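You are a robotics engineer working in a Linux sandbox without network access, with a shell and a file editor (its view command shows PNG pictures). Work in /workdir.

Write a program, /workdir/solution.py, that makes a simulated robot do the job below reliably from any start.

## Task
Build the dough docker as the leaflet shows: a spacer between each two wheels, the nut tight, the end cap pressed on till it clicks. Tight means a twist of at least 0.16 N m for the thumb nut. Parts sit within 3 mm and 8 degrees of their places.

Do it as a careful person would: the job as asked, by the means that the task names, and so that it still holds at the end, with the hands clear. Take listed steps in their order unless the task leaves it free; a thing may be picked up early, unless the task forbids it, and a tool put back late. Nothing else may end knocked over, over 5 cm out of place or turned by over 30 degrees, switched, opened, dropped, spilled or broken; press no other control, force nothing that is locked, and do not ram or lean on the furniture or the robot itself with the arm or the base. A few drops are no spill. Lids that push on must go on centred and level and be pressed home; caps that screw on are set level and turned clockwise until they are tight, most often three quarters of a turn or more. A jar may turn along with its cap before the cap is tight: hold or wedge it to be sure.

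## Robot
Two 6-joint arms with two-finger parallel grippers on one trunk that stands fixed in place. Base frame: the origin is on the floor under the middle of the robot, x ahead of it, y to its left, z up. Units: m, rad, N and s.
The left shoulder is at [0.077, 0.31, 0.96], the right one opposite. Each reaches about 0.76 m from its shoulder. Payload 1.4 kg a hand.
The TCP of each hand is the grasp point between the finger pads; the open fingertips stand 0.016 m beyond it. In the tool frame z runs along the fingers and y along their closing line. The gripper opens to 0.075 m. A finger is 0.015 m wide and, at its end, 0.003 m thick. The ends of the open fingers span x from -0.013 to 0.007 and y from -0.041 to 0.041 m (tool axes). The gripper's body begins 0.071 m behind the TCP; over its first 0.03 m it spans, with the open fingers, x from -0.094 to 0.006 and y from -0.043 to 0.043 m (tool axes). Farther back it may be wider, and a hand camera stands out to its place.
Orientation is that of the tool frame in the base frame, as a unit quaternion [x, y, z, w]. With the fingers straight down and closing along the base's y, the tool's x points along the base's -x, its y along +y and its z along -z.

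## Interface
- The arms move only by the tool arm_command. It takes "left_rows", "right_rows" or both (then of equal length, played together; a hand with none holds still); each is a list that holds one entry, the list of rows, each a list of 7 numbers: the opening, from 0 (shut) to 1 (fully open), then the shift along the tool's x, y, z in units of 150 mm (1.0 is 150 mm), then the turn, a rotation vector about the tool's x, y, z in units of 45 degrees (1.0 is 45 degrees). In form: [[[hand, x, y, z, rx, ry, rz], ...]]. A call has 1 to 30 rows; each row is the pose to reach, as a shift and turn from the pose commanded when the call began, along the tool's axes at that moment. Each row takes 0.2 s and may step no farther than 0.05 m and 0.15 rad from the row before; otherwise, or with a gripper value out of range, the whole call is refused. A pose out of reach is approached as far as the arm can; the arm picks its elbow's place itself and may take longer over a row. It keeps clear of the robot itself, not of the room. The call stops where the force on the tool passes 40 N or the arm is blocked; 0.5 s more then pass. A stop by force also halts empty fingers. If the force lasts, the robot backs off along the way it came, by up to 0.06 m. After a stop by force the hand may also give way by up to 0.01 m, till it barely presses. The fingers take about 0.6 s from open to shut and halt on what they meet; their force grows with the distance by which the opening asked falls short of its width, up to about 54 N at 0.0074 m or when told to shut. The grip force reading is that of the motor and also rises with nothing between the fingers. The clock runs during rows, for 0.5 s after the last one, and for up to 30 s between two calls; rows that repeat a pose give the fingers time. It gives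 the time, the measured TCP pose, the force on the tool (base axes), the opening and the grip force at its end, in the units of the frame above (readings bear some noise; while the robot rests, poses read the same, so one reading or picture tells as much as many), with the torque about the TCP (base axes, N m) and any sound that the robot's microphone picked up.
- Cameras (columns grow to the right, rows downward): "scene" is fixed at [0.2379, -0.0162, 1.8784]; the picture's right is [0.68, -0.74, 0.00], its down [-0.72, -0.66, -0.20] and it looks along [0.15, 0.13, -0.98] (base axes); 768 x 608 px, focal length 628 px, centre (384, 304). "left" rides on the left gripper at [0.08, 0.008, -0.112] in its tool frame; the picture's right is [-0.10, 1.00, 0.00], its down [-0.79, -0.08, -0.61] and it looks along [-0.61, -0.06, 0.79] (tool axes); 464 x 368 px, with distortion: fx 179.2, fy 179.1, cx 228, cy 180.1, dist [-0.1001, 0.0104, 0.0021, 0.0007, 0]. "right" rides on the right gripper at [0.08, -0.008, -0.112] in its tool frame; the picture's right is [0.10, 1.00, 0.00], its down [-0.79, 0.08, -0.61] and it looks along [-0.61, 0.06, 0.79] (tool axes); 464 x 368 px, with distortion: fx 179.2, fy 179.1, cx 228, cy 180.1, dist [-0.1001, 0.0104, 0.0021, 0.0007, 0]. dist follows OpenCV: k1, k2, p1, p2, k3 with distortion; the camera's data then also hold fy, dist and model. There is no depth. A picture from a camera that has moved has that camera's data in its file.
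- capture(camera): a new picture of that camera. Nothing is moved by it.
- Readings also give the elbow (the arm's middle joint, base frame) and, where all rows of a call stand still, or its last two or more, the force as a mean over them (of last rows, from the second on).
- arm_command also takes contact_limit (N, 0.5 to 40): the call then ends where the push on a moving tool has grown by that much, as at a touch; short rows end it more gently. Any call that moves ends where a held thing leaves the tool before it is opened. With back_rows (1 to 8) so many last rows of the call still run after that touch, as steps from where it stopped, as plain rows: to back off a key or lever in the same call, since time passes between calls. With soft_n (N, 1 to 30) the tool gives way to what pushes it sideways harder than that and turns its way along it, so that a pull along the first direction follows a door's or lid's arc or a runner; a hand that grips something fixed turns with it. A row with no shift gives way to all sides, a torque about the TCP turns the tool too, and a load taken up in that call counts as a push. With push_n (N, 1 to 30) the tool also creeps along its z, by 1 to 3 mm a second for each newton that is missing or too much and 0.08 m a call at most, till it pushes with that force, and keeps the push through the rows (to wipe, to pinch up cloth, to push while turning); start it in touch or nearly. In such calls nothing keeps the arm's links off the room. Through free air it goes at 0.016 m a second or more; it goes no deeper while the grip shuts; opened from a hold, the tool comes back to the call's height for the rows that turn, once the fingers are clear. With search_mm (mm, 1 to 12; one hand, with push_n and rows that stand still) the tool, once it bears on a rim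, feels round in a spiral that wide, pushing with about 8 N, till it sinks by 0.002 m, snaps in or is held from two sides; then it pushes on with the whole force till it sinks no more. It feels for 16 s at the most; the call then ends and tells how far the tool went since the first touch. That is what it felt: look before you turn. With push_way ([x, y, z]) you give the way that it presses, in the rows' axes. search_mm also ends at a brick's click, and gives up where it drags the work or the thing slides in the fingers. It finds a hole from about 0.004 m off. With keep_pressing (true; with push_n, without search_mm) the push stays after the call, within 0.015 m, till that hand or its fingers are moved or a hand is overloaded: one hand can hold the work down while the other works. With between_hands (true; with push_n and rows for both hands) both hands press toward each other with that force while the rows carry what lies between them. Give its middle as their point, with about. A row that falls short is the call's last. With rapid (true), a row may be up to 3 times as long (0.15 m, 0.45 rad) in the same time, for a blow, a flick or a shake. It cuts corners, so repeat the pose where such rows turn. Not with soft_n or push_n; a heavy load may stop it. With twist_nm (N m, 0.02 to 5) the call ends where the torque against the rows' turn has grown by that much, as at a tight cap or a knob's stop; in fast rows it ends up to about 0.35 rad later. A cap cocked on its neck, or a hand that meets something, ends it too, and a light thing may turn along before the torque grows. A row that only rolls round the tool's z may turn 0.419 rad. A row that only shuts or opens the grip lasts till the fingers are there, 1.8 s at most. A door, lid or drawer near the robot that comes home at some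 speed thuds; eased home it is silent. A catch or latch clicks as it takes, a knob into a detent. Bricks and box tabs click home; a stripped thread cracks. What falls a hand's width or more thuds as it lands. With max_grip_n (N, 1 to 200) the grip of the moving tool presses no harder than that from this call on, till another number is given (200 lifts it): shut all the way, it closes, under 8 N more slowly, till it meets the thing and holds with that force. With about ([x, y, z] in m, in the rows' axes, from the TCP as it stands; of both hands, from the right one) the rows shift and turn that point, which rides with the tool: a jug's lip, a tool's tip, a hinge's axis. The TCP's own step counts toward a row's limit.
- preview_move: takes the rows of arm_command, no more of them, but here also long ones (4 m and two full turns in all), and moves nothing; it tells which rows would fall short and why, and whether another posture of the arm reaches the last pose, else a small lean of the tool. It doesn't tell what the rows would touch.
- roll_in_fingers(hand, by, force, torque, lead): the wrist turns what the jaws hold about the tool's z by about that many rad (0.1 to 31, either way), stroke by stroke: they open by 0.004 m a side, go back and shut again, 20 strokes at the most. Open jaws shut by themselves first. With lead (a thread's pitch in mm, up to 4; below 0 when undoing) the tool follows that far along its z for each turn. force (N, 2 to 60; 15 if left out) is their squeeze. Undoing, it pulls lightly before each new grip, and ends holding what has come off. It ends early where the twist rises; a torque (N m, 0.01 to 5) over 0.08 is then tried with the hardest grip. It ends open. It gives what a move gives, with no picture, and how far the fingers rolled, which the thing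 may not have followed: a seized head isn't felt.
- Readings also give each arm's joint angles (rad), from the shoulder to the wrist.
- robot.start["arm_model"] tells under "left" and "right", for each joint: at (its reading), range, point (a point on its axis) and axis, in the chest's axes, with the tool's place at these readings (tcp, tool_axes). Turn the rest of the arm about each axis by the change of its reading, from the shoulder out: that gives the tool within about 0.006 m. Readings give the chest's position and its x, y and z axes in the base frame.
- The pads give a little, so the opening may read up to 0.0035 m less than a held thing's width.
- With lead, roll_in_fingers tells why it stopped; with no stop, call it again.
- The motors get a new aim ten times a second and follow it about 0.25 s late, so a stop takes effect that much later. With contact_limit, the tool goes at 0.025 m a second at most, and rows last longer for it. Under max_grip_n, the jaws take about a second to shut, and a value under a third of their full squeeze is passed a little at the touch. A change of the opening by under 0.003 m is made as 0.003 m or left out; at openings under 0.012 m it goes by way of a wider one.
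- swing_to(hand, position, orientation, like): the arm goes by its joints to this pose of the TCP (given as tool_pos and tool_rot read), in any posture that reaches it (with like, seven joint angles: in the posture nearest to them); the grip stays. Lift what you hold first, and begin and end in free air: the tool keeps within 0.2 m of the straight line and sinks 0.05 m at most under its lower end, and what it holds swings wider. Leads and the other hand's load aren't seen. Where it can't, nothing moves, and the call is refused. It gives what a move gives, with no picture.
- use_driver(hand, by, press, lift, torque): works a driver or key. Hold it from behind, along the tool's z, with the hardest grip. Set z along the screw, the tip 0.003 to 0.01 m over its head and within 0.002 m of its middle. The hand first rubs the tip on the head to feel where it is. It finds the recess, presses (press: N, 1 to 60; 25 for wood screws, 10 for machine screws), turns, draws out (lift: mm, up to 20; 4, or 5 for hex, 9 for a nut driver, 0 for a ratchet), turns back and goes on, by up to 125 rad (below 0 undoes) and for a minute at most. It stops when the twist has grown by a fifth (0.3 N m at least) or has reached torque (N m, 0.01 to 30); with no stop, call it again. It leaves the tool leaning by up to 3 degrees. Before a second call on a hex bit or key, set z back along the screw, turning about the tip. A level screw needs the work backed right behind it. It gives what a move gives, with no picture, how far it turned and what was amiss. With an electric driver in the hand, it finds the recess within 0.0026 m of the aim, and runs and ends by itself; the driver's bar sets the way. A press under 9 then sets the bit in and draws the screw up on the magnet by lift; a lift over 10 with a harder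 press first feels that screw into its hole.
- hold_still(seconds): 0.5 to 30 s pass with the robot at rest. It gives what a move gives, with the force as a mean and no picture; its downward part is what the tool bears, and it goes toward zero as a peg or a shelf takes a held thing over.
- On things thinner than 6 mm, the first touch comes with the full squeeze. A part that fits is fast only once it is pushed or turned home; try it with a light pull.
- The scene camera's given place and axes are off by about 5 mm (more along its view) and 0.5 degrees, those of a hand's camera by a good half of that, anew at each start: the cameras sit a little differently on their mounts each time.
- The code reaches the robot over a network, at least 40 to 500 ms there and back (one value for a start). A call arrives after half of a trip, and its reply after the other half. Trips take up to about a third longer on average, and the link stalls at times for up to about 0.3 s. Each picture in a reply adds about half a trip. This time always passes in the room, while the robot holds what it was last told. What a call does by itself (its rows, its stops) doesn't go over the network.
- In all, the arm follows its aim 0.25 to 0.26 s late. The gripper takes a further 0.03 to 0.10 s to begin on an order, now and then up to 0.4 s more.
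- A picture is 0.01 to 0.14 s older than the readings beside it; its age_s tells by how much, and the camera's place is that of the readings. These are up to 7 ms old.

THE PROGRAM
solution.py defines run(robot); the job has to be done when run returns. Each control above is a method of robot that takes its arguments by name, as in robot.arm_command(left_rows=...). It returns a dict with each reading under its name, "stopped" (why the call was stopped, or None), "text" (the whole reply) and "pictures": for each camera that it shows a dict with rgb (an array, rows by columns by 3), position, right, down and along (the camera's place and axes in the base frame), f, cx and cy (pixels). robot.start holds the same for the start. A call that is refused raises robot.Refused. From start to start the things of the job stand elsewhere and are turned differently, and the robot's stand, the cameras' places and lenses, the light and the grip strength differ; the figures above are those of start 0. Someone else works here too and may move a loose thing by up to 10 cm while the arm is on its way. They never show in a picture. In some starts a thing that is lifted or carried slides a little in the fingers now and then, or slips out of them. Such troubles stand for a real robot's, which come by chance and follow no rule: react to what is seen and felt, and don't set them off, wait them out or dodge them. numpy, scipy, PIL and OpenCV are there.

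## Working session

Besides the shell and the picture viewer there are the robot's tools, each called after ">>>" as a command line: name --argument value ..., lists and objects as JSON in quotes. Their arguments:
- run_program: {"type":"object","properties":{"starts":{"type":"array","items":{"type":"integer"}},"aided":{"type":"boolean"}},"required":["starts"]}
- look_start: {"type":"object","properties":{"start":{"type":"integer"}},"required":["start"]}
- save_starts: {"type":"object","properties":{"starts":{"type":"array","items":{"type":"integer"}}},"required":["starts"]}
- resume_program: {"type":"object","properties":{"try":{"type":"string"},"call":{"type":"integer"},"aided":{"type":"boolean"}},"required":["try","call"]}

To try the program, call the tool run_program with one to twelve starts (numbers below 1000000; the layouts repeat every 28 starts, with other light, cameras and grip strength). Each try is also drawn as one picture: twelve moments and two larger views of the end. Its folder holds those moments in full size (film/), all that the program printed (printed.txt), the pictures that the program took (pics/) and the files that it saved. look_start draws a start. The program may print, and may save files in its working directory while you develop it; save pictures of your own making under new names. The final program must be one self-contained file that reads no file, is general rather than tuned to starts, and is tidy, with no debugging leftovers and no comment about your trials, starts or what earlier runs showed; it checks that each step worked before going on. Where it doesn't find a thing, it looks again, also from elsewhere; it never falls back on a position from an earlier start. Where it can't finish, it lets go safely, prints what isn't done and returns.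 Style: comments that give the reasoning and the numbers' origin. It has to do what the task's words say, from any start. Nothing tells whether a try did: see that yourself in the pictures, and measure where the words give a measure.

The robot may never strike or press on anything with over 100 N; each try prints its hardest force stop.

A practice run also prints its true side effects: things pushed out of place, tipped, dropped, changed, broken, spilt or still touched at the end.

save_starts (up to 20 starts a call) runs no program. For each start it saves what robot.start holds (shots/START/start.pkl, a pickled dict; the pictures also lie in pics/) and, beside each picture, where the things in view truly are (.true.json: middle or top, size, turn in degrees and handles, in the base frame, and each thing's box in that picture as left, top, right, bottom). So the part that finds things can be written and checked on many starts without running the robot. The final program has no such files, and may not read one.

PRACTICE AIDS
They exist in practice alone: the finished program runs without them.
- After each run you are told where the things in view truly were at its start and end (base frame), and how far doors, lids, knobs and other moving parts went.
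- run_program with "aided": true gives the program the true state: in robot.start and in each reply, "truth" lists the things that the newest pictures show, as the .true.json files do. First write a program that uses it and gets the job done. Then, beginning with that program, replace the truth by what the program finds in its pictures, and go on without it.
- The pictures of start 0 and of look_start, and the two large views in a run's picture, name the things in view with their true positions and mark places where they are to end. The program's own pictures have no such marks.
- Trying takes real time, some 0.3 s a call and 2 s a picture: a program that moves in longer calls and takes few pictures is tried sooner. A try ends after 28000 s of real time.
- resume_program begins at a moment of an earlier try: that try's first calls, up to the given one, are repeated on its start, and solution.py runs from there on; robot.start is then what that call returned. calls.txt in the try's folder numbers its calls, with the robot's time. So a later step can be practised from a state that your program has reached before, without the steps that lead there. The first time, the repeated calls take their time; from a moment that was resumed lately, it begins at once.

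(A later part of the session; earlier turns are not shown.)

```bash
cd /workdir/w; cat src/c_model.py src/d_arm.py
```

```text
# ------------------------------------------------------------------------------------------------- calibration

class Chain:
    """An arm's six joints as robot.start describes them."""
    JOINTS = [0, 1, 3, 4, 5, 6]  # the third reading belongs to no joint

    def __init__(self, model, chest):
        self.rest, self.limits, points, axes = (np.array(model[key])[self.JOINTS]
                                                for key in ('at', 'range', 'point', 'axis'))
        self.limits[2, 0] = 0.45  # an elbow that is nearer to straight swings far for a small move of the hand
        self.points, self.axes = points + chest, axes / np.linalg.norm(axes, axis=1)[:, None]
        self.tool = pose(model['tcp'] + chest, Rotation.from_matrix(np.transpose(model['tool_axes'])).as_matrix())

    def forward(self, q):
        """The tool's pose, and each joint's axis and a point on it."""
        T, axes, points = np.eye(4), [], []
        for axis, point, angle in zip(self.axes, self.points, q - self.rest):
            axes.append(T[:3, :3] @ axis)
            points.append(apply(T, point))
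            T = T @ turn(axis * angle, point)
        return T @ self.tool, np.array(axes), np.array(points)

    def inverse(self, goal, q=None):
        """Joint angles for a tool pose, elbow up, and their least distance from a limit (below 0: out of reach)."""
        if q is None:
            q = np.array([np.arctan2(*(goal[:2, 3] - self.points[0, :2])[::-1]), 0.7, 1.3, 0.6, 1.57, 0.0])
        for _ in range(25):
            T, axes, points = self.forward(q)
            error = np.r_[goal[:3, 3] - T[:3, 3], 0.3 * rotvec(goal[:3, :3] @ T[:3, :3].T)]
            if np.linalg.norm(error) < 2e-5:
                return q, min((q - self.limits[:, 0]).min(), (self.limits[:, 1] - q).min())
            J = np.c_[np.cross(axes, T[:3, 3] - points), 0.3 * axes].T
            step = np.linalg.solve(J.T @ J + 1e-5 * np.eye(6), J.T @ error)
            q = q + step * min(1, 0.5 / np.abs(step).max())
        return q, -1.0


class Posture:
    """What an arm's errors depend on: its joints' axes, the weight that each carries and the way each last went."""

    def __init__(self, chain, q, ways):
        tool, self.axes, self.points = chain.forward(q)
        p = self.points
        # Rough masses (kg) and their middles, from the upper arm out; the fitted sag takes up their scale.
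        links = [(1.2, (p[1] + p[2]) / 2), (0.9, (p[2] + p[3]) / 2), (0.4, p[4]), (0.4, p[5]),
                 (0.7, p[5] + 0.07 * tool[:3, 2])]
        load = [np.cross(sum(m * (c - p[j]) for m, c in links[max(j - 1, 0):]), -9.81 * UP) @ self.axes[j]
                for j in range(6)]
        self.causes = np.hstack([np.eye(6), np.diag(load), np.diag(ways)])


class Fit:
    """Unknowns with priors, fitted to the pixels of points in all pictures so far."""

    def __init__(self):
        self.x, self.prior, self.spread = np.zeros(0), np.zeros(0), np.zeros(0)
        self.cov = np.zeros((0, 0))
        self.shots = []

    def unknowns(self, mean, spread):
        """Add unknowns; gives their indices."""
        n, spread = len(self.x), np.asarray(spread, float)
        self.x, self.prior, self.spread = np.r_[self.x, mean], np.r_[self.prior, mean], np.r_[self.spread, spread]
        cov = np.diag(self.spread ** 2)
        cov[:n, :n] = self.cov
        self.cov = cov
        return np.arange(n, len(self.x))

    def predict(self, shot, marks):
        """The pixels of marks in a shot, and their derivatives by the unknowns and by the shot's own shake."""
        T, by_camera = shot.camera.place(self.x, shot)
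        T = shot.shaken(T)
        marks = np.array(marks)
        points = self.x[marks]
        uv, by_point = shot.lens.slopes(T, points)
        by_pose = np.concatenate([-by_point, np.cross(by_point, (points - T[:3, 3])[:, None])], 2)
        J = np.zeros((len(marks), 2, len(self.x)))
        J[:, :, shot.camera.index] = by_pose @ by_camera
        for i, mark in enumerate(marks):
            J[i][:, mark] += by_point[i]
        return uv, J, by_pose @ shot.play

    def solve(self, rounds=2):
        """Gauss-Newton steps, with each shot's shake eliminated and with little weight on stray pixels."""
        for _ in range(rounds):
            H, g = np.diag(self.spread ** -2.0), (self.prior - self.x) / self.spread ** 2
            back = []
            for shot in self.shots:
                if not shot.seen:
                    continue
                marks, pixels, sharpness = zip(*shot.seen)
                uv, J, S = self.predict(shot, marks)
                W = np.array(sharpness)
                r = np.einsum('nij,nj->ni', W, pixels - uv)
                trust = 1 / np.sqrt(1 + (r ** 2).sum(1) / 9) if shot.settled else np.ones(len(r))
                W = W * trust[:, None, None]
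                r, J, S = (r * trust[:, None]).ravel(), (W @ J).reshape(r.size, -1), (W @ S).reshape(-1, 6)
                own = np.linalg.inv(S.T @ S + np.eye(6))
                pull, link = S.T @ r - shot.shake, S.T @ J
                H += J.T @ J - link.T @ own @ link
                g += J.T @ r - link.T @ own @ pull
                back.append((shot, own, pull, link))
            self.cov = np.linalg.inv(H * np.outer(self.spread, self.spread)) * np.outer(self.spread, self.spread)
            step = self.cov @ g
            self.x = self.x + step
            for shot, own, pull, link in back:
                shot.shake, shot.settled = shot.shake + own @ (pull - link @ step), True

    def pair(self, shot, marks, kinds, parts):
        """Tell which of the parts found in a shot is which mark: {part's number: mark's number}.

        At first the camera's pose is too unsure to pair by distance. So each possible pair is tried as a start, and
        the others follow, the surest first, each narrowing down where the rest can be.
        """
        if not marks or not parts:
            return {}
        uv, J, S = self.predict(shot, marks)
        J, S = J.reshape(2 * len(marks), -1), S.reshape(-1, 6)
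        start = 2 * J @ self.cov @ J.T + 2 * S @ S.T + np.eye(len(J))
        pixels = np.array([p['uv'] for p in parts])
        alike = np.array([[p['kind'] == kind for kind in kinds] for p in parts])
        each = np.arange(len(marks))

        def gains(mean, cov, free):
            block = cov.reshape(len(marks), 2, len(marks), 2)[each, :, each]
            d = pixels[:, None] - mean
            far = np.einsum('pmi,mij,pmj->pm', d, np.linalg.inv(block), d)
            # The log odds against a part that has come to lie there by chance, one in some 10^5 pixels.
            return np.where(free & (far < 16), 10 - far / 2 - np.log(np.linalg.det(block)) / 2, -np.inf)

        best, best_pairs = 0, {}
        first = gains(uv, start, alike)
        for seed in map(tuple, np.argwhere(np.isfinite(first))):
            if best_pairs.get(seed[0]) == seed[1]:
                continue
            mean, cov, free, gain, (p, m), total, pairs = uv, start, alike.copy(), first, seed, 0, {}
            while gain[p, m] > 0:
                total, pairs[p], free[p], free[:, m] = total + gain[p, m], m, False, False
                rows = np.s_[2 * m:2 * m + 2]
                K = cov[:, rows] @ np.linalg.inv(cov[rows, rows])
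                mean, cov = mean + (K @ (pixels[p] - mean[m])).reshape(-1, 2), cov - K @ cov[rows]
                cov[rows, rows] += np.eye(2)
                gain = gains(mean, cov, free)
                p, m = np.unravel_index(gain.argmax(), gain.shape)
            if total > best:
                best, best_pairs = total, pairs
        return best_pairs


class Shot:
    """What the fit keeps of a picture. seen lists (a point's unknowns, its pixel, the pixel's 2 x 2 weight)."""

    def __init__(self, camera, lens, read, posture=None):
        self.camera, self.lens, self.read, self.posture = camera, lens, read, posture
        self.shake, self.seen, self.settled = np.zeros(6), [], False
        # The joints' play leaves each hand picture a small error of its own: play @ shake, with shake of spread 1.
        self.play = np.zeros((6, 6))
        if posture is not None:
            by_joint = np.c_[np.cross(posture.axes, read[:3, 3] - posture.points), posture.axes].T
            by_joint = by_joint * [0.001, 0.0003, 0.0003, 0.0008, 0.0012, 0.0012]
            self.play = np.linalg.cholesky(by_joint @ by_joint.T + np.diag([0.0001] * 3 + [0.0005] * 3) ** 2)

    def shaken(self, T):
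        e = self.play @ self.shake
        return pose(T[:3, 3] + e[:3], rot(e[3:]) @ T[:3, :3])

    def place(self, x):
        return self.shaken(self.camera.place(x, self)[0])


class Mount:
    """A camera that sits a little off its given pose: a shift and a turn in its own axes."""

    def __init__(self, fit, shift, angle):
        self.index = fit.unknowns(np.zeros(6), [shift, shift, 2 * shift] + [angle] * 3)

    def place(self, x, shot):
        """The camera's pose, and the derivatives of its shift and turn by the unknowns."""
        e = x[self.index]
        return shot.read @ pose(e[:3], rot(e[3:])), np.kron(np.eye(2), shot.read[:3, :3])


class ArmErrors:
    """How an arm differs from its readings: each joint's offset, sag and backlash, and the seat of its base."""

    def __init__(self, fit):
        # The spreads follow the robot's description: some degrees in all, most of it in the wrist.
        joints = [0.02, 0.02, 0.02, 0.05, 0.05, 0.05] + [0.003, 0.003, 0.003, 0.01, 0.01, 0.01] + [0.003] * 6
        self.own = fit.unknowns(np.zeros(24), joints + [0.008] * 3 + [0.01] * 3)
        self.mount = Mount(fit, 0.0025, 0.004)
        self.index = np.r_[self.own, self.mount.index]

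    def drift(self, x, posture):
        """The motion that takes the hand from where it is read to where it is, and the true axes and points."""
        e, base = x[self.own], posture.points[0]
        D, axes, points = shifted(turn(e[21:], base), e[18:21]), [], []
        for axis, point, angle in zip(posture.axes, posture.points, posture.causes @ e[:18]):
            axes.append(D[:3, :3] @ axis)
            points.append(apply(D, point))
            D = D @ turn(axis * angle, point)
        return D, np.array(axes), np.array(points)

    def place(self, x, shot):
        D, axes, points = self.drift(x, shot.posture)
        T = D @ self.mount.place(x, shot)[0]
        by_joint = np.c_[np.cross(axes, T[:3, 3] - points), axes].T
        by_base = np.eye(6)
        by_base[:3, 3:] = np.cross(np.eye(3), T[:3, 3] - points[0]).T
        return T, np.hstack([by_joint @ shot.posture.causes, by_base, np.kron(np.eye(2), T[:3, :3])])


# -------------------------------------------------------------------------------------------------------- arms

def between(A, B, share):
    """The pose that lies a share of the way from A to B."""
    R = A[:3, :3] @ rot(share * rotvec(A[:3, :3].T @ B[:3, :3]))
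    return pose(A[:3, 3] + share * (B[:3, 3] - A[:3, 3]), R)


def steps(A, B, stride):
    """Poses from A (left out) to B, no farther apart than a stride (m) or 0.13 rad (a row allows 0.15)."""
    n = int(np.ceil(max(np.linalg.norm(B[:3, 3] - A[:3, 3]) / stride,
                        np.linalg.norm(rotvec(A[:3, :3].T @ B[:3, :3])) / 0.13, 1e-9)))
    return [between(A, B, (i + 1) / n) for i in range(n)]


def camera_pose(picture):
    axes = np.c_[picture['right'], picture['down'], picture['along']]
    return pose(picture['position'], Rotation.from_matrix(axes).as_matrix())


class Arm:
    """One arm. Poses are true ones, except where a name says that they are as read or as commanded."""
    CAMERA = {'left': pose([0.0802, 0.0079, -0.1116], rot([-0.4959, -0.5473, 1.6017])),  # in the tool frame
              'right': pose([0.0799, -0.0077, -0.1116], rot([-0.5332, -0.4836, 1.4158]))}
    MOST_LAG = np.array([0.015] * 3 + [0.05] * 3)  # a hand that misses by more has been hindered

    def __init__(self, robot, side, fit):
        self.robot, self.side, self.fit, self.camera = robot, side, fit, self.CAMERA[side]
        self.chain = Chain(robot.start['arm_model'][side], np.round(robot.start['chest position'], 3))
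        self.errors = ArmErrors(fit)
        self.base = self.chain.points[0, :2]
        self.q, self.ways, self.opening, self.shot = self.chain.rest, np.zeros(6), OPEN, None
        self.held, self.on_axle, self.sounds = None, False, ''
        self.note(robot.start)
        self.commanded, self.goal, self.in_step, self.stopped = self.read, None, False, None
        # How the hand misses its aim, over the table and at the axle: a shift and a turn, outwards, sideways and up.
        self.lags = np.array([[0, 0, -0.002, 0, 0, 0], [0, 0.001, -0.002, 0, 0, 0]])

    def note(self, reply):
        side = self.side
        q = np.array(reply[side + '_joint angles'])[Chain.JOINTS]
        self.ways = np.clip(self.ways + (q - self.q) / 0.003, -1, 1)
        self.q, self.width, self.reply = q, reply[side + '_grip_width'], reply
        self.read = pose(reply[side + '_tool_pos'], Rotation.from_quat(reply[side + '_tool_rot']).as_matrix())
        self.force, self.torque = np.array(reply[side + '_force']), np.array(reply[side + '_wrist_torque'])
        self.shot = None

    def posture(self):
        return Posture(self.chain, self.q, self.ways)

    def tool(self):
        """Where the hand is: by its picture, if it has taken one here, as that pose is the finest reading."""
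        if self.shot is None:
            return self.errors.drift(self.fit.x, self.posture())[0] @ self.read
        return self.shot.place(self.fit.x) @ inv(self.mounted())

    def mounted(self):
        """The camera's true pose in the tool frame."""
        e = self.fit.x[self.errors.mount.index]
        return self.camera @ pose(e[:3], rot(e[3:]))

    def solve(self, goal):
        """The reading at which the hand is at a pose, the joint angles there and their distance from a limit."""
        read, q = goal, None
        for _ in range(3):
            q, slack = self.chain.inverse(read, q)
            read = inv(self.errors.drift(self.fit.x, Posture(self.chain, q, np.zeros(6)))[0]) @ goal
        return read, q, slack

    def play(self, commands, openings=None, **options):
        """Send poses as rows, one each, and tell why the arm stopped, if it did."""
        openings = [self.opening] * len(commands) if openings is None else openings
        for i in range(0, len(commands), 30):
            rows = []
            for T, opening in zip(commands[i:i + 30], openings[i:i + 30]):
                step = inv(self.commanded) @ T
                rows.append([float(v) for v in (np.clip(opening / OPEN, 0, 1), *step[:3, 3] / 0.15,
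                                                *rotvec(step[:3, :3]) / (np.pi / 4))])
            reply = self.robot.arm_command(**{self.side + '_rows': [rows]}, **options)
            self.note(reply)
            self.sounds = ' '.join(re.findall(r'heard: (.*)', reply['text']))
            stopped = reply['stopped'] or ('out of reach' if 'out of reach' in reply['text'] else None)
            if stopped == 'out of reach': log('short', reply['text'].split('out of reach')[1].split('\n')[0])
            if 'leant' in reply['text']: log('! leant', reply['text'].split('\n')[-1])
            self.commanded, self.opening = T, opening
            if stopped:
                self.commanded, self.in_step = self.read, False
                return stopped
        return None

    def resync(self):
        """Rows count from the arm's aim, which no reading gives; a swing to where the hand is makes it known."""
        if not self.in_step:
            here = self.read
            try:
                self.note(self.robot.swing_to(hand=self.side, position=here[:3, 3].tolist(),
                                              orientation=Rotation.from_matrix(here[:3, :3]).as_quat().tolist(),
                                              like=[float(a) for a in self.reply[self.side + '_joint angles']]))
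                self.commanded, self.in_step = here, True
            except self.robot.Refused:
                pass

    def heading(self, place):
        return np.arctan2(*(place[:2] - self.base)[::-1])

    def lag(self, goal):
        """The lag that holds near a pose, and the axes in which it counts."""
        return self.lags[int(goal[2, 3] > 0.8)], rot(UP * self.heading(goal[:3, 3]))

    def command(self, goal):
        lag, axes = self.lag(goal)
        return self.solve(pose(goal[:3, 3] - axes @ lag[:3], rot(-axes @ lag[3:]) @ goal[:3, :3]))[0]

    def move(self, *goals, stride=0.03, **options):
        """Go through some poses in straight lines."""
        commands = [self.commanded]
        for goal in goals:
            commands += steps(commands[-1], self.command(goal), stride)
        self.goal = goals[-1]
        self.stopped = self.play(commands[1:], **options)
        return self.stopped

    def miss(self, goal=None):
        """How far the hand is from a pose, or from its last goal: outwards, sideways and up."""
        goal = self.goal if goal is None else goal
        return (self.tool() - goal)[:3, 3] @ self.lag(goal)[1]

    def learn(self, sideways=1.0):
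        """Allow in the next moves for what the hand has missed its goal by, in free air."""
        lag, axes = self.lag(self.goal)
        if not self.stopped:
            lag += np.r_[self.miss() * [1, sideways, 1], rotvec(self.tool()[:3, :3] @ self.goal[:3, :3].T) @ axes]
            lag.clip(-self.MOST_LAG, self.MOST_LAG, out=lag)

    def run_in(self, goal):
        """A way down to a pose from one side. Friction then always holds the joints back alike, to 0.4 mm."""
        axes = self.lag(goal)[1]
        return [shifted(goal, axes @ [0, side, up]) for side, up in
                ((0.008, 0.016), (0.008, 0.014), (0.004, 0.009), (0, 0.004), (0, 0))]

    def grip(self, opening, **options):
        self.opening = opening
        return self.play([self.commanded] * 2, **options)

    def yaw(self):
        return heading_of(self.tool())

    def solids(self, tool=None):
        """The hand as convex point sets, for what it hides in a picture."""
        tool = self.tool() if tool is None else tool
        body = [(x, y, z) for x in (0.008, -0.094) for y in (-0.06, 0.06) for z in (-0.052, -0.1)]
        fingers = finger_solids(-1, self.width) + finger_solids(1, self.width)
        return [apply(tool, s) for s in fingers + [body]]
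```

```bash
cd /workdir/w; cat src/e_bench.py
```

```text
# --------------------------------------------------------------------------------------------- the work bench

def box(x0, x1, y0, y1, z0, z1):
    return np.array([(x, y, z) for x in (x0, x1) for y in (y0, y1) for z in (z0, z1)])


class Part:
    def __init__(self, fit, kind, place, yaw):
        self.fit, self.kind, self.yaw, self.sightings = fit, kind, yaw, 0
        self.mark = fit.unknowns([*place[:2], TABLE + SIZE[kind][1] / 2], [0.05, 0.05, 0.0001])

    @property
    def place(self):
        return self.fit.x[self.mark]


class Bench:
    """What is known of the table, the jig and the arms, and the looking that keeps it up to date."""

    def __init__(self, robot):
        self.robot, self.fit = robot, Fit()
        self.arms = {side: Arm(robot, side, self.fit) for side in ('left', 'right')}
        self.overhead = Mount(self.fit, 0.006, 0.01)
        self.parts, self.screws, self.jig = [], [], None
        self.foot, self.foot_cov = None, np.eye(2) * 0.003 ** 2  # where the axle stands
        self.stacked, self.tops = [], [FOOT]  # the kinds on the axle, and the height of each one's top
        self.fingertips = {}

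    def axle(self, z):
        """The point of the axle's middle line at a height."""
        return np.r_[self.jig[:2, 3] if self.foot is None else self.foot, z]

    def stack_top(self):
        return self.tops[-1]

    def stack(self, kind):
        self.stacked.append(kind)
        self.tops.append(RESTS.get(kind, self.stack_top()) + SIZE[kind][1])

    def unstack(self):
        self.stacked.pop()
        self.tops.pop()

    def loose(self, kind):
        return [part for part in self.parts if part.kind == kind]

    def lay(self, kind, place, yaw):
        """Note a part that a hand has left at about a place."""
        self.parts.append(Part(self.fit, kind, place, yaw))

    def jig_solids(self):
        solids = [box(0.035, 0.058, -0.008, 0.008, TABLE, 0.834), box(0.055, 0.17, -0.014, 0.014, 0.81, 0.84),
                  box(0.105, 0.162, -0.022, 0.022, TABLE, 0.825),
                  np.r_[ring(0.004) + UP * FOOT, ring(0.004) + UP * TIP]]
        if self.stacked:
            radius = max(map(outer_radius, self.stacked))
            solids.append(np.r_[ring(radius) + UP * FOOT, ring(radius) + UP * self.stack_top()])
        return [apply(self.jig, s) for s in solids]

    def weight(self, view, place, pixels=0.2):
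        """A pixel's weight: the matching's own scatter, and 0.15 mm for what the models leave out."""
        scale = view.lens.K[0, 0] / np.linalg.norm(place - view.T[:3, 3])
        return np.eye(2) / np.hypot(pixels, 0.00015 * scale)

    def look(self, arm=None, picture=None):
        """Take a picture with a hand's camera or the overhead one, and fit it in."""
        name = arm.side if arm else 'scene'
        picture = picture or self.robot.capture(camera=name)['pictures'][name]
        if arm:
            shot = arm.shot = Shot(arm.errors, Lens(picture), camera_pose(picture), arm.posture())
        else:
            shot = Shot(self.overhead, Lens(picture), camera_pose(picture))
        self.fit.shots.append(shot)
        view = View(picture, shot.place(self.fit.x))
        for again in range(3):
            self.mask(view, arm)
            found = view.loose_parts()
            shot.seen, shot.settled = [], False
            self.fit.solve(1 if again else 0)
            pairs = self.fit.pair(shot, [p.mark for p in self.parts], [p.kind for p in self.parts], found)
            for i, k in pairs.items():
                part = self.parts[k]
                shot.seen.append((part.mark, found[i]['uv'],
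                                  self.weight(view, part.place, 0.2 if found[i]['clean'] else 0.8)))
            self.fit.solve(2 if len(self.fit.shots) < 30 else 1)
            before, view.T = view.T, shot.place(self.fit.x)
            if np.linalg.norm(rotvec(before[:3, :3].T @ view.T[:3, :3])) < 0.01:
                break
        self.mask(view, arm)
        self.update_parts(view, shot, found, pairs)
        self.update_jig(view, shot)
        if arm:
            self.fit_mount(view, arm)
        self.fit.solve(1)
        view.T = shot.place(self.fit.x)
        if arm:
            self.update_axle(view, arm)
        return view

    def mask(self, view, arm, jig=True, held=True):
        """Mark what the hands, the parts in them and the jig hide."""
        view.hidden[:] = 0
        for other in self.arms.values():
            tool = view.T @ inv(arm.mounted()) if other is arm else other.tool()
            solids = other.solids(tool)
            if other.held and (held or other is not arm):
                solids += [apply(tool @ other.held.pose, s) for s in part_solids(other.held.kind)]
            view.hide([s for s in solids if other is arm or view.shows(s, -60).all()])
        if jig and self.jig is not None:
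            view.hide(self.jig_solids())

    def update_parts(self, view, shot, found, pairs):
        """Parts that are gone from their places are struck off, and those in new places are added."""
        kept = set()
        for i, k in list(pairs.items()):
            part = self.parts[k]
            off = np.linalg.norm(view.px(part.place) - found[i]['uv'])
            if found[i]['clean'] and off * self.weight(view, part.place)[0, 0] > 5:
                shot.seen = [s for s in shot.seen if s[0] is not part.mark]
                del pairs[i]
                continue
            kept.add(k)
            if found[i]['clean']:
                part.yaw, part.sightings = found[i]['yaw'], part.sightings + 1
        fresh = [(f, view.hit(f['uv'], TABLE + SIZE[f['kind']][1] / 2)) for i, f in enumerate(found) if i not in pairs]
        parts = []
        for k, part in enumerate(self.parts):
            spots = part.place + ring(SIZE[part.kind][0] * 0.7, 8)
            bare = view.shows(spots).all() and sample(view.wood, view.px(spots)).mean() > 0.8
            taken = any(f['clean'] and np.linalg.norm(place - part.place) < 0.012 for f, place in fresh)
            if k in kept or not (bare or taken):
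                parts.append(part)
        for f, place in fresh:
            if self.on_table(place) and all(np.linalg.norm(place - part.place) > 0.012 for part in parts):
                part = Part(self.fit, f['kind'], place, f['yaw'])
                part.sightings = int(f['clean'])
                shot.seen.append((part.mark, f['uv'], self.weight(view, place, 0.2 if f['clean'] else 0.8)))
                parts.append(part)
        self.parts = parts

    def recognise(self, view, arm, part):
        """Whether a hand's new picture shows a part. Before a ground of its colour it is found only by its place."""
        if any(seen[0] is part.mark for seen in arm.shot.seen):
            return True
        uv, score = view.match(part.kind, pose(part.place), part.yaw)
        log('! direct match %.2f' % score)
        if score > 0.7:
            arm.shot.seen.append((part.mark, uv, self.weight(view, part.place, 0.5)))
            self.fit.solve(1)
        return score > 0.7

    def on_table(self, place):
        """Whether a part can lie at a place: what seems to lie behind the leaflets is printed on them."""
        if self.jig is None:
            return True
        x, y, _ = apply(inv(self.jig), place)
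        return -0.35 < x < 0.4 and not any(x0 + 0.02 < x < x1 and y0 + 0.02 < y < y1 - 0.02 for x0, x1, y0, y1, _ in ROOM)

    def update_jig(self, view, shot):
        """The four screws of the jig's plate stay in sight when the loose parts are gone."""
        if self.jig is None:
            self.jig = view.jig()
            if self.jig is None:
                return
            self.screws = [None] * len(SCREWS)
        for i, place in enumerate(apply(self.jig, SCREWS)):
            mark = self.screws[i]
            uv = view.screw(place, 0.01) if mark is None else view.screw(self.fit.x[mark], 0.003)
            if uv is not None:
                if mark is None:
                    mark = self.screws[i] = self.fit.unknowns(view.hit(uv, place[2]), [0.02, 0.02, 0.001])
                shot.seen.append((mark, uv, self.weight(view, place, 0.25)))
        known = [i for i, mark in enumerate(self.screws) if mark is not None]
        if len(known) >= 3:
            given, seen = np.array(SCREWS)[known] @ [1, 1j, 0], self.fit.x[[self.screws[i] for i in known]] @ [1, 1j, 0]
            yaw = np.angle(np.vdot(given - given.mean(), seen - seen.mean()))
            origin = seen.mean() - given.mean() * np.exp(1j * yaw)
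            self.jig = pose([origin.real, origin.imag, 0], rot(UP * yaw))

    def update_axle(self, view, arm):
        """The frame lies loose in its jig and creeps when it is touched, so the axle is followed from close by."""
        if self.jig is None or arm.on_axle or np.linalg.norm(self.axle(TIP) - view.T[:3, 3]) > 0.21:
            return
        self.mask(view, arm, jig=False)
        self.unsettle(0.0002)
        if self.stacked and self.stacked[-1] != 'wheel':
            # The top part has 0.7 mm of play, but it keeps a short bare end from being mistaken for something behind.
            top = self.top_part(view)
            if top is not None:
                ahead = np.r_[(top - view.T[:3, 3])[:2], 0] / np.linalg.norm((top - view.T[:3, 3])[:2])
                self.axle_seen(self.axle(0), [(way, way @ (top - self.axle(0)), spread) for way, spread in
                                              ((np.cross(ahead, UP), 0.0005), (ahead, 0.0015))])
        self.axle_seen(self.axle(0), view.rod(self.axle(0), self.foot_cov, self.stack_top() + 0.006))

    def axle_seen(self, start, offsets):
        """A Kalman step for each (direction, offset from the start, spread)."""
        for way, offset, spread in offsets:
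            way, surprise = way[:2], offset - way @ (self.axle(0) - start)
            variance = way @ self.foot_cov @ way + spread ** 2
            log('   rod', '%.2f of %.2f' % (surprise * 1000, variance ** 0.5 * 1000))
            if surprise ** 2 > 16 * variance:
                self.unsettle(0.001)
                continue
            gain = self.foot_cov @ way / variance
            self.foot = self.axle(0)[:2] + gain * surprise
            self.foot_cov = self.foot_cov - np.outer(gain, gain) * variance

    def top_part(self, view, level=-1):
        """The middle of the stack's top part as a picture shows it, or None. Level -2 takes the one under it as top."""
        kind = self.stacked[level]
        z = self.tops[level] - SIZE[kind][1] / 2
        uv, score = view.match(kind, pose(self.axle(z)), rod=self.axle(TIP))
        log('   top', kind, '%.2f' % score)
        return view.hit(uv, z) if score > 0.8 else None

    def shows_as_top(self, view, level):
        """Whether a picture shows the part at a level of the stack in its place, with nothing on it."""
        if self.stacked[level] != 'wheel':
            place = self.top_part(view, level)
            return place is not None and np.linalg.norm((place - self.axle(0))[:2]) < 0.006
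        # Lower wheels and the leaflet are as white as a wheel, but only this one hides the part under it.
        face, under = (sample(view.maps[self.stacked[k]], view.px(self.axle(self.tops[k]) + ring(0.0075))).mean()
                       for k in (level, level - 1))
        log('   face %.2f %.2f' % (face, under))
        return face > 0.6 and under < 0.25

    def top_is_there(self, view, arm):
        """Whether the last part has arrived in its place on the stack; None if the picture does not tell."""
        self.mask(view, arm, jig=False)
        if view.shows(self.axle(self.stack_top()) + ring(0.012, 8)).all():
            if self.shows_as_top(view, -1):
                return True
            if len(self.stacked) == 1 or self.shows_as_top(view, -2):
                return False
        return None

    def unsettle(self, by=0.0007):
        """Allow for the frame having shifted since it was last seen."""
        self.foot_cov = self.foot_cov + np.eye(2) * by ** 2

    def fit_mount(self, view, arm):
        """The fingertips show how the camera sits on its hand."""
        done = [s for s in self.fit.shots if s.camera is arm.errors.mount]
        if len(done) >= 6 or arm.opening < OPEN or arm.width < OPEN - 0.001:
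            return
        shot = Shot(arm.errors.mount, view.lens, arm.camera)
        for sign in (-1, 1):
            found = view.fingertip(view.T @ inv(arm.mounted()), sign, OPEN)
            if found:
                if (arm.side, sign) not in self.fingertips:
                    self.fingertips[arm.side, sign] = self.fit.unknowns(found[0], [0.0002] * 3)
                shot.seen.append((self.fingertips[arm.side, sign], found[1], np.eye(2) / 0.3))
        if shot.seen:
            self.fit.shots.append(shot)
```

```bash
cd /workdir/w; cat src/f_plan.py
```

```text
# ---------------------------------------------------------------------------------------------------- planning

BEAM = (0.155, 0.42, 0.92)  # the front, the ends and the top of the beam that bears the arms, in the base frame
CARRY = 0.955  # the TCP's height on the way: a held part then passes the axle's tip by 0.02 m
PITCHES = (10, 20, 25, 30, 35, 40, 44, 47, 50, 52)  # degrees


def hand_spheres(T, width):
    """The hand with its camera as spheres (x, y, z, radius): those of its fingers, of its body and of the rest."""
    finger = [(0.003, 0.015, 0.003), (-0.005, 0.015, 0.003), (0.003, 0.007, 0.004), (-0.013, 0.007, 0.003),
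              (0.003, -0.003, 0.006), (-0.024, -0.003, 0.004), (0, -0.017, 0.009), (-0.02, -0.017, 0.007),
              (-0.04, -0.017, 0.005), *[(x, z, t) for x in (-0.005, -0.025, -0.045, -0.065) for z, t in
                                        ((-0.036, 0.017), (-0.052, 0.026))], (-0.085, -0.052, 0.02)]
    fingers = [(x, sign * (width + t) / 2, z, t / 2) for x, z, t in finger for sign in (-1, 1)]
    body = [(x, y, -0.08, 0.02) for x in (-0.078, -0.055, -0.033, -0.01) for y in (-0.036, -0.012, 0.012, 0.036)]
    wrist = [(-0.044, 0, z, 0.035) for z in (-0.11, -0.135, -0.16)]
    camera = [(x, 0, -0.122, 0.012) for x in (0, 0.02, 0.04, 0.06)] + [(0.085, 0, -0.12, 0.019)]
    return [np.c_[apply(T, s[:, :3]), s[:, 3]] for s in map(np.array, (fingers, body, wrist + camera))]


def box_distance(outside):
    """The signed distance from a box, given how far a point lies outside it along each axis."""
    return np.linalg.norm(np.maximum(outside, 0), axis=-1) + np.minimum(outside.max(-1), 0)


def beam_room(spheres):
    x, y, z, radii = spheres.T
    return (box_distance(np.c_[x, abs(y), z] - BEAM) - radii).min()


def grasp_pose(kind, place, yaw, pitch):
    """The hand round a part that lies on the table at a place. Pitched fingers meet it with a corner of their ends."""
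    R, corner = aim(yaw, pitch), np.array([0.007, 0, 0.014])
    if kind == 'wheel':
        # The corner rests in the notch between two pins, 3.3 mm in radius and 5.3 mm either side of the middle.
        end, back = np.array([np.sin(pitch), -np.cos(pitch)]), np.array([-np.cos(pitch), -np.sin(pitch)])
        ahead, up = (end @ [0.0053, 0.0045] - 0.0033) * end + (back @ [-0.0053, 0.0045] - 0.0033) * back
    else:
        # The part's axis crosses the pads just above the corner, which is rounded and barely clears the table.
        ahead, up = 0.007 * pitch - 0.008, 0.0003 + max(0, 0.002 * np.cos(pitch) - 0.003 * np.sin(pitch))
        up += 0.09 * max(0, pitch - np.radians(50))  # beyond this pitch the camera has to be kept off the table
    return pose(np.r_[place[:2], TABLE] + rot(UP * yaw) @ [ahead, 0, up] - R @ corner, R)


def poke_pose(kind, place, R):
    """The shut hand, turned by R, with the lower corner of its fingertips on the middle of a part's top."""
    corner = np.array([0.004 if R[2, 0] < 0 else -0.006, 0, FINGER_END])
    return pose(np.r_[place[:2], TABLE + SIZE[kind][1]] - R @ corner, R)


def ready_width(kind):
    return 2 * outer_radius(kind) + (0.008 if kind == 'wheel' else 0.011)


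class Planner:
    """Chooses poses and ways that the arms can reach and that keep them clear of everything else."""

    def __init__(self, bench):
        self.bench = bench

    def room(self, spheres, skip=None, axle=True):
        """The least distance of some spheres from the fixtures, the parts, the axle and the arms' bases."""
        bench, (points, radii) = self.bench, (spheres[:, :3], spheres[:, 3])
        x, y, z = apply(inv(bench.jig), points).T[..., None]
        x0, x1, y0, y1, top = np.transpose(JIG + ROOM)
        outside = [np.stack([np.maximum(x0 - x, x - x1), np.maximum(y0 - y, y - y1), z - top], -1)]
        posts = [(*p.place[:2], outer_radius(p.kind), TABLE + SIZE[p.kind][1]) for p in bench.parts if p is not skip]
        posts += [(*arm.base, 0.06, 0.98) for arm in bench.arms.values()]
        if axle:
            posts += [(*bench.axle(0)[:2], AXLE_RADIUS + 0.004, TIP),
                      (*bench.axle(0)[:2], PIN_REACH, bench.stack_top())]
        posts = np.array(posts)
        sideways = np.linalg.norm(points[:, None, :2] - posts[:, :2], axis=-1) - posts[:, 2]
        outside.append(np.stack([sideways, np.minimum(sideways, 0), z - posts[:, 3]], -1))
        return (box_distance(np.concatenate(outside, 1)).min(1) - radii).min()

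    def hand_room(self, T, width, **options):
        """The hand's room at a pose. The robot itself halts the gripper's body some 0.03 m short of its beam."""
        fingers, body, rest = hand_spheres(T, width)
        return min(self.room(np.r_[fingers, body, rest], **options), beam_room(rest), beam_room(body) - 0.03)

    def slack(self, arm, T):
        """How far the joints are from their limits at a pose; below 0 if the forearm would meet something."""
        _, q, slack = arm.solve(T)
        if slack > 0:
            p = arm.chain.forward(q)[2]
            links = np.vstack([np.linspace(p[i], p[i + 1], 4) for i in (2, 3, 4)])
            links = np.c_[links, np.full(len(links), 0.04)]
            if min(self.room(links), beam_room(links)) < 0.005:
                return -1.0
        return slack

    def round_axle(self, yaw, pitch, z):
        """The hand round a part on the axle that has its underside at a height."""
        return shifted(grasp_pose('spacer', self.bench.axle(0), yaw, pitch), UP * (z - TABLE))

    def works(self, arm, yaw, pitch, lowest):
        """Whether a hand can come down the axle to a height."""
        high, low = (self.round_axle(yaw, pitch, z) for z in (TIP + 0.03, lowest))
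        return self.hand_room(low, 0.05, axle=False) > 0.004 and all(self.slack(arm, T) > 0.08 for T in (high, low))

    def at_axle(self, arm, pitch, lowest):
        """The heading in which a hand of this pitch best works at the axle, down to a height; or None."""
        yaws = arm.heading(self.bench.axle(0)) + np.radians([0, -15, 15, -30, 30])
        return next((yaw for yaw in yaws if self.works(arm, yaw, pitch, lowest)), None)

    def stroke(self, arms):
        """The widest clockwise swing of a hand round the nut: (arm, pitch, headings in steps of one row)."""
        step, most, best = 0.14, 22, (None, 0, [])  # 22 headings keep a call's turn under half a circle
        for arm in sorted(arms, key=lambda a: np.linalg.norm(self.bench.axle(0)[:2] - a.base)):
            for pitch in np.radians([30, 20, 40]):
                middle = self.at_axle(arm, pitch, SEAT) if len(best[2]) < most else None
                if middle is not None:
                    left, right = (next((n for n in range(13) if not self.works(arm, middle + way * (n + 1), pitch, SEAT)),
                                        13) for way in (step, -step))
                    yaws = middle + step * np.arange(left, -right - 1, -1)
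                    if len(yaws) > len(best[2]):
                        best = arm, pitch, yaws[max(0, len(yaws) - most) // 2:][:most]
        return best

    def snap(self, part, yaw):
        """For a wheel, the nearest heading that puts each finger between two pins."""
        if part.kind != 'wheel':
            return yaw
        step = 2 * np.pi / PINS
        return yaw + (part.yaw + step / 2 - np.pi / 2 - yaw + step / 2) % step - step / 2

    def grasp(self, parts, arms, avoid=(), best=np.inf):
        """The best (part, arm, yaw, pitch, yaw at the axle) to take one of some parts with, or None.

        Fingers that point straight down reach only 0.45 m; 30 degrees of pitch reach 0.62 m, and at 50 degrees, with
        0.70 m, the camera is down at the table. A part stays level only if the pitch stays, so it must suit the axle
        too. The cost grows with odd postures, nearness to other things and nearness to the joints' limits; only one
        that is under best will do.
        """
        options, works = [], {}
        for part in parts:
            for arm in arms:
                far = np.linalg.norm(part.place[:2] - arm.base)
                swings = range(-108, 109, 36) if part.kind == 'wheel' else range(-108, 109, 12)
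                # Upright fingers don't get between a wheel's pins, and the last pitch grips too high for thin parts.
                for pitch in PITCHES[part.kind == 'wheel':None if part.kind in RESTS else -1]:
                    if far > 0.51 + 0.004 * pitch:
                        continue
                    for swing in swings:
                        yaw = self.snap(part, arm.heading(part.place) + np.radians(swing))
                        cost = ((pitch - 34) / 15) ** 2 + ((yaw - arm.heading(part.place)) / 0.8) ** 2 + far
                        cost += 1.5 * (part.sightings < 2)
                        cost += sum(a is arm and np.linalg.norm(p - part.place) < 0.02 and abs(y - yaw) < 0.3
                                    for a, p, y in avoid) * 2
                        options.append((cost, part, arm, yaw, np.radians(pitch)))
        plan = None
        for cost, part, arm, yaw, pitch in sorted(options, key=lambda option: option[0]):
            if cost > best:
                break
            T = grasp_pose(part.kind, part.place, yaw, pitch)
            room = self.hand_room(T, ready_width(part.kind), skip=part)
            cost += 6 * max(0, 1 - room / 0.007) ** 2
            if room < -0.001 or cost > best:
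                continue
            if (arm, pitch) not in works:
                works[arm, pitch] = self.at_axle(arm, pitch, max(self.bench.stack_top(), 0.835))
            if works[arm, pitch] is None:
                continue
            slack = min(self.slack(arm, T), self.slack(arm, shifted(T, UP * 0.03)))
            cost += 3 * max(0, 1 - slack / 0.35) ** 2
            if slack > 0.04 and cost < best:
                best, plan = cost, (part, arm, yaw, pitch, works[arm, pitch])
        return plan

    def ease(self, arm, part, place, R):
        """How free the shut hand is on a part at a place: 1 is ample, 0 is in touch with something or at a limit."""
        T = poke_pose(part.kind, place, R)
        bulk = np.vstack(hand_spheres(T, 0)[1:])
        room = min(self.hand_room(T, 0, skip=part), (bulk[:, 2] - bulk[:, 3]).min() - TABLE + 0.002)
        return min(room / 0.01, self.slack(arm, T) / 0.3, 1) if room > 0 else 0

    def pokes(self, part, arms):
        """The ways to set the shut fingertips on a part, the best first: (arm, the hand's turn).

        Rolled by 60 degrees, the hand clears the table up to a pitch of 66 degrees, which reaches 0.74 m, and it can
        lean back under the edge of the beam.
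        """
        turns = [(swing, pitch, 0) for swing in range(-90, 91, 30) for pitch in (0, 15, 30, 45)]
        turns += [(swing, pitch, roll) for swing in (-30, -15, 0, 15, 30) for pitch in (-30, -20, 58, 62, 66)
                  for roll in (-60, 60)]
        found = []
        for arm in arms:
            for swing, pitch, roll in np.radians(turns):
                R = aim(arm.heading(part.place) + swing, pitch) @ rot(UP * roll)
                ease = self.ease(arm, part, part.place, R)
                if ease > 0.1:
                    found.append((ease - 0.1 * (abs(swing) + abs(pitch - 0.4)), arm, R))
        return [option[1:] for option in sorted(found, key=lambda option: -option[0])]

    def drag(self, part, arms, again):
        """How to draw a part that can't be grasped to where it can: (arm, the hand's turn, the shift), or None.

        When it is planned again, after some drags have failed, it takes another of the ways to poke the part.
        """
        fit, start, radius = self.bench.fit, part.place, outer_radius(part.kind)
        pokes = self.pokes(part, arms)
        if not pokes:
            return None
        pokes = (2 * pokes)[again % len(pokes):][:6]
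        least = min(0.003, self.room(np.c_[[start], radius], skip=part) - 0.0005)
        for cost in (2, 5, 12):  # to an easy grasp, if there can be one
            for shift in np.vstack([ring(length, 12) for length in (0.04, 0.07, 0.1)]):
                x, y, _ = apply(inv(self.bench.jig), start + shift)
                way = np.c_[np.linspace(start, start + shift, 10), np.full(10, radius)]
                if x < NEAR_EDGE + 0.06 or self.room(way, skip=part) < least:
                    continue
                fit.x[part.mark] = start + shift
                plan = self.grasp([part], arms, best=cost + 1.5 * (part.sightings < 2))
                fit.x[part.mark] = start
                for arm, R in pokes if plan else ():
                    if all(self.ease(arm, part, start + share * shift, R) > 0.1 for share in (0.5, 1)):
                        return arm, R, shift
        return None

    def above(self, arm, T):
        """A pose at carrying height from which the hand can come down to T in a straight line."""
        if T[2, 3] > CARRY - 0.025:
            return shifted(T, UP * max(0, CARRY - T[2, 3]))
        heading = arm.heading(T[:3, 3])
        best = None
        for R in [T[:3, :3]] + ([] if arm.held else [aim(heading, 0.4)]):
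            for shift in (0, -0.03, 0.04, -0.06, 0.08, 0.12):
                top = pose(np.r_[T[:2, 3], CARRY] + shift * rot(UP * heading)[:, 0], R)
                way = [between(T, top, share) for share in (0.25, 0.5, 0.75, 1)]
                merit = min(min(self.slack(arm, P) / 0.1, self.hand_room(P, arm.opening, axle=not arm.on_axle) / 0.008)
                            for P in way)
                if merit > 1:
                    return top
                if best is None or merit > best[0]:
                    best = merit, top
        return best[1]

    def route(self, arm, goal):
        """Up, across and down. The way across bends round the arm's base, as the joints like it."""
        first, last = self.above(arm, arm.tool()), self.above(arm, goal)
        swing = arm.heading(last[:3, 3]) - arm.heading(first[:3, 3])
        base = np.r_[arm.base, 0]
        straight = turn(-UP * swing, base) @ last
        n = 1 + int(abs(swing) / 0.2)
        return [turn(UP * swing * i / n, base) @ between(first, straight, i / n) for i in range(n + 1)] + [goal]
```

```bash
cd /workdir/w; sed -n 1,270p src/g_job.py
```

```text
# ----------------------------------------------------------------------------------------------------- the job

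GRIP = 45  # N: firm enough that a part does not tilt in the fingers when it misses the tip
NUT_GRIP = 30
HOVER = 0.006  # a held part waits this far over the tip
PECK = 0.009  # and is then sent this far below it, which is as deep as the cap goes by itself
TWIST = 0.25  # N m: the 0.16 asked for and a margin for the joints' friction; the grip slips at about 0.4


class Held:
    """A part in a hand: its pose in the tool frame, the grasp that took it and the opening that it keeps."""

    def __init__(self, kind, pose_in_tool, taken_at, width):
        self.kind, self.pose, self.taken_at, self.width = kind, pose_in_tool, taken_at, width


class Search:
    """The odds of where the axle's tip really is, from where the pictures put it: ahead and sideways.

    The pictures tell least well how far ahead it is. A bore finds the rounded tip from about 1.2 mm off.
    """
    GRID = np.mgrid[-40:31, -20:21].transpose(1, 2, 0) * 0.0002

    def __init__(self, expected, spread):
        self.odds = (1 + (((self.GRID - expected) / spread) ** 2).sum(-1) / 6) ** -4

    def finds(self, offset):
        return 1 / (1 + np.exp((np.linalg.norm(self.GRID - offset, axis=-1) - 0.0012) / 0.0003))

    def best(self):
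        chances = cv2.filter2D(self.odds, -1, self.finds((0, 0)), borderType=cv2.BORDER_CONSTANT)
        return self.GRID.reshape(-1, 2)[chances.argmax()]

    def tried(self, offset, found):
        self.odds = self.odds * (self.finds(offset) if found else 1 - 0.9 * self.finds(offset))

    def mean(self):
        return np.tensordot(self.odds, self.GRID, 2) / self.odds.sum()


class Job:
    def __init__(self, robot):
        self.bench = Bench(robot)
        self.planner = Planner(self.bench)
        self.arms, self.busy = list(self.bench.arms.values()), None
        self.failed_grasps = []
        # Where each hand has found the tip, from where it saw it. A hand slides forwards as it presses, so it starts short.
        self.tip_offset = {arm: np.array([-0.0015, 0]) for arm in self.arms}
        self.held_aside = {arm: [] for arm in self.arms}  # how far off the middle of each hand its parts have shown

    # Getting about, and looking

    def travel(self, arm, *goals):
        """Take a hand to a pose and on through some more, after the other one has made room. Tells if it got there."""
        if self.busy not in (None, arm):
            self.park(self.busy)
        self.busy = arm
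        if not arm.in_step and not arm.held:
            arm.move(self.planner.above(arm, arm.tool()))
            arm.resync()
        stopped = arm.move(*self.planner.route(arm, goals[0]), *goals[1:], stride=0.03 if arm.held else 0.04)
        if stopped:
            log('travel stopped', stopped, arm.reply['text'])
        return not stopped

    def park(self, arm):
        side = np.sign(arm.base[1])
        rest = pose([*(arm.base + [0.25, side * 0.17]), 1.0], aim(side * 0.6, 0.25))
        arm.move(*self.planner.route(arm, rest), stride=0.04)
        self.busy = None

    def peer(self, arm, place, swing, pitch):
        """Take a picture with the hand at a place, as little pitched as it can be there. Gives the view or None."""
        for more in (0, 10, 20):
            T = pose(place, aim(arm.heading(place) + np.radians(swing), np.radians(pitch + more)))
            if self.planner.slack(arm, T) > 0.1 and self.planner.hand_room(T, OPEN) > 0.015:
                self.travel(arm, T)
                return self.bench.look(arm)
        return None

    def short_of(self, arm, place, back, z, out=0.0):
        """A point on an arm's way to a place, or on a way that is swung outwards from that by some degrees."""
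        ahead = rot(UP * (arm.heading(place) + np.sign(arm.base[1]) * np.radians(out)))[:, 0]
        return np.r_[arm.base, z] + np.clip(np.linalg.norm(place[:2] - arm.base) - back, 0.3, 0.55) * ahead

    def survey(self):
        """Find the jig, then look at the table and the axle with each hand from the postures it will work in."""
        bench = self.bench
        bench.look(picture=bench.robot.start['pictures']['scene'])
        if bench.jig is None:
            raise Unfinished('the jig was not found')
        for arm in self.arms:
            self.park(arm)
            arm.resync()
        bench.look()
        self.arms = [arm for arm in self.arms if np.linalg.norm(bench.axle(0)[:2] - arm.base) < 0.64]
        for arm in self.arms:
            # Short of the axle (m), over its tip (m), pitch, the hand's swing and the arm's swing outwards (degrees).
            for back, over, pitch, swing, out in ((0.2, 0.09, 15, 0, 0), (0.12, 0.06, 15, 30, 22),
                                                  (0.1, 0.05, 25, -30, 22), (0.02, 0.05, 35, -30, 0),
                                                  (0.02, 0.045, 35, 30, 0), (0.03, 0.045, 25, 0, 0)):
                self.peer(arm, self.short_of(arm, bench.axle(0), back, TIP + over, out), swing, pitch)

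    def look_round(self, kind, count):
        """Search the table, from overhead and then from close by, till some number of a kind are known to lie on it."""
        bench = self.bench
        if self.busy:
            self.park(self.busy)
        bench.look()
        for spot in apply(bench.jig, [(x, y, 0) for x in (0.1, -0.12) for y in (-0.1, 0.1, -0.25, 0.25)]):
            if len(bench.loose(kind)) < count:
                arm = min(self.arms, key=lambda a: np.linalg.norm(spot[:2] - a.base))
                self.peer(arm, self.short_of(arm, spot, 0.08, CARRY), 0, 15)
        return len(bench.loose(kind)) >= count

    # Taking a part

    def approach(self, arm, part, pose_for):
        """Bring the hand to just over its pose for a part, by sight. Gives the part as it is now, or None if it is gone."""
        bench, over, goal = self.bench, UP * 0.017, pose_for(part)
        arm.lags[0, 1] = 0
        if not self.travel(arm, shifted(goal, 2 * over), shifted(goal, 1.4 * over), shifted(goal, over)):
            return None
        for _ in range(3):
            view = bench.look(arm)
            part = next((p for p in bench.loose(part.kind) if np.linalg.norm(p.place - part.place) < 0.006), None)
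            if part is None:
                log('! gone')
                return None
            if not bench.recognise(view, arm, part) and part.sightings < 2:
                log('! struck off')
                bench.parts.remove(part)
                return None
            log('over', arm.miss() * 1000)
            arm.learn()
            goal = pose_for(part)
            if np.linalg.norm(arm.miss(goal)[:2]) < 0.003:
                break
            arm.move(shifted(goal, 1.6 * over), shifted(goal, over), stride=0.006)
        return part

    def see_held(self, arm, view):
        """Correct the place of a part that has just been gripped, by its picture."""
        held, tool = arm.held, arm.tool()
        self.bench.mask(view, arm, jig=False, held=False)
        T = tool @ held.pose
        uv, score = view.match(held.kind, T, rotvec(T[:3, :3])[2])
        if score > 0.78:
            expected, slope = view.lens.slopes(view.T, T[None, :3, 3])
            log('held px', uv - expected[0], 'score %.2f' % score)
            unsure = rot(UP * heading_of(tool)) * [0.001 if held.kind == 'wheel' else 0.0004, 0.001, 0.0003]
            A = slope[0] @ unsure
            held.pose = inv(tool) @ shifted(T, unsure @ A.T @ np.linalg.solve(A @ A.T + 0.3 ** 2 * np.eye(2), uv - expected[0]))
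            self.held_aside[arm].append(held.pose[1, 3])
        else:
            log('held unseen', score)
        # The fingers centre every part alike, so all pictures so far tell more than the last one.
        held.pose[1, 3] = np.median(self.held_aside[arm] or 0)

    def pick(self, part, arm, yaw, pitch):
        """Take a part from the table; tells whether it is in the hand."""
        bench, kind = self.bench, part.kind

        def pose_for(target):
            return grasp_pose(kind, target.place, self.planner.snap(target, yaw), pitch)

        arm.opening = ready_width(kind)
        part = self.approach(arm, part, pose_for)
        if part is None or arm.move(pose_for(part), stride=0.004):
            return False
        goal = arm.goal
        log('down', arm.miss() * 1000)
        if kind != 'wheel' and arm.miss()[2] > 0.001:  # a part that is held by the pads' very corner tilts easily
            arm.move(shifted(goal, -UP * min(1.5 * arm.miss()[2], 0.006)), stride=0.002)
            log('deeper', arm.miss(goal) * 1000)
        arm.grip(0, max_grip_n=GRIP)
        bench.parts.remove(part)
        if abs(arm.width + 0.0015 - 2 * SIZE[kind][0]) > 0.003:
            log('bad width', arm.width)
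            if arm.width > 0.005:
                bench.lay(kind, part.place, part.yaw)
            arm.grip(ready_width(kind))
            arm.move(shifted(goal, UP * 0.03), stride=0.01)
            bench.look(arm)
            return False
        arm.held = Held(kind, inv(arm.tool()) @ pose(part.place), goal, arm.width)
        view = bench.look(arm)
        log('grasp off', arm.miss(goal) * 1000, 'width %.1f' % (arm.width * 1000))
        # Flat pads only push a part sideways, but a wheel's pins also draw it towards its seat on the fingers.
        tool, place = arm.tool(), part.place
        if kind == 'wheel':
            place[:2] += 0.5 * (tool - goal)[:2, 3]
        arm.held.pose = inv(tool) @ pose(place, rot(UP * (heading_of(tool) + np.pi / 2 - np.pi / PINS)))
        arm.held.pose[1, 3] = 0
        self.see_held(arm, view)
        log('held', arm.held.pose[:3, 3] * 1000)
        arm.move(shifted(goal, UP * 0.025), stride=0.008)
        return True

    def drag(self, part, arm, R, shift):
        """Draw a part over the table, with a corner of the shut fingertips pressed lightly into its bore."""
        arm.opening = 0
        part = self.approach(arm, part, lambda target: poke_pose(target.kind, target.place, R))
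        if part is None:
            return
        touch = poke_pose(part.kind, part.place, R)
        # 8 mm make about 3 N, under which the soft arm would slide outwards by half as much.
        pressed = shifted(touch, rot(UP * arm.heading(part.place)) @ [-0.004, 0, -0.008])
        arm.move(touch, pressed, stride=0.003)
        log('drag down', arm.miss(touch) * 1000, arm.force)
        arm.move(shifted(pressed, shift), stride=0.004)
        log('drag end', arm.miss(shifted(touch, shift)) * 1000, arm.force)
        arm.move(shifted(touch, shift + UP * 0.035), stride=0.008)
        self.bench.parts.remove(part)
        self.bench.lay(part.kind, part.place + shift, part.yaw)
        self.bench.look(arm)

    def holds(self, arm):
        """Whether the part is still between the fingers."""
        if arm.held and arm.width < arm.held.width - 0.003:
            log('lost', arm.width, arm.reply['text'])
            arm.held = None
        return arm.held is not None

    def put_back(self, arm):
        """Set the held part down where it was taken from."""
        held, goal = arm.held, arm.held.taken_at
        self.travel(arm, shifted(goal, UP * 0.025))
        arm.move(goal, stride=0.004)
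        T = arm.tool() @ held.pose
        arm.grip(ready_width(held.kind))
        arm.held = None
        self.bench.lay(held.kind, T[:3, 3], rotvec(T[:3, :3])[2])
        self.failed_grasps.append((arm, T[:3, 3], heading_of(goal)))
        arm.move(shifted(goal, UP * 0.03), stride=0.01)
        self.bench.look(arm)

    def take(self, kind):
        """Get a part of some kind into a hand. Gives the arm and its heading at the axle."""
        bench, searched, drags = self.bench, False, 0
        for _ in range(20):
            # A part that has failed three times where it lies is moved before it is tried again.
            parts = [part for part in bench.loose(kind)
                     if sum(np.linalg.norm(place - part.place) < 0.02 for _, place, _ in self.failed_grasps) < 3]
            plan = self.planner.grasp(parts, self.arms, self.failed_grasps)
            if plan:
                part, arm, yaw, pitch, yaw_at_axle = plan
                log('---', kind, arm.side, part.place, np.degrees([yaw, pitch, yaw_at_axle]), 't', arm.reply['t'])
                if self.pick(part, arm, yaw, pitch):
                    return arm, yaw_at_axle
                self.failed_grasps.append((arm, part.place, yaw))
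            elif not searched:
                log('! no plan', kind, [p.place for p in self.bench.loose(kind)])
                searched = self.look_round(kind, ORDER[len(bench.stacked):].count(kind)) or bool(bench.loose(kind))
            else:
                for part in bench.loose(kind):
                    plan = self.planner.drag(part, self.arms, drags)
                    if plan:
                        log('drag', kind, part.place, plan[0].side, np.degrees(rotvec(plan[1])), plan[2])
                        self.drag(part, *plan)
                        break
                searched, drags = False, drags + 1
        raise Unfinished(f'no {kind} could be picked up')

    # Threading it on

    def over_axle(self, arm, yaw, z, offset=(0, 0)):
        """The hand's pose that has the held part level and centred on the axle, with its underside at a height."""
        held = arm.held.pose
        R = held[:3, :3].T
```

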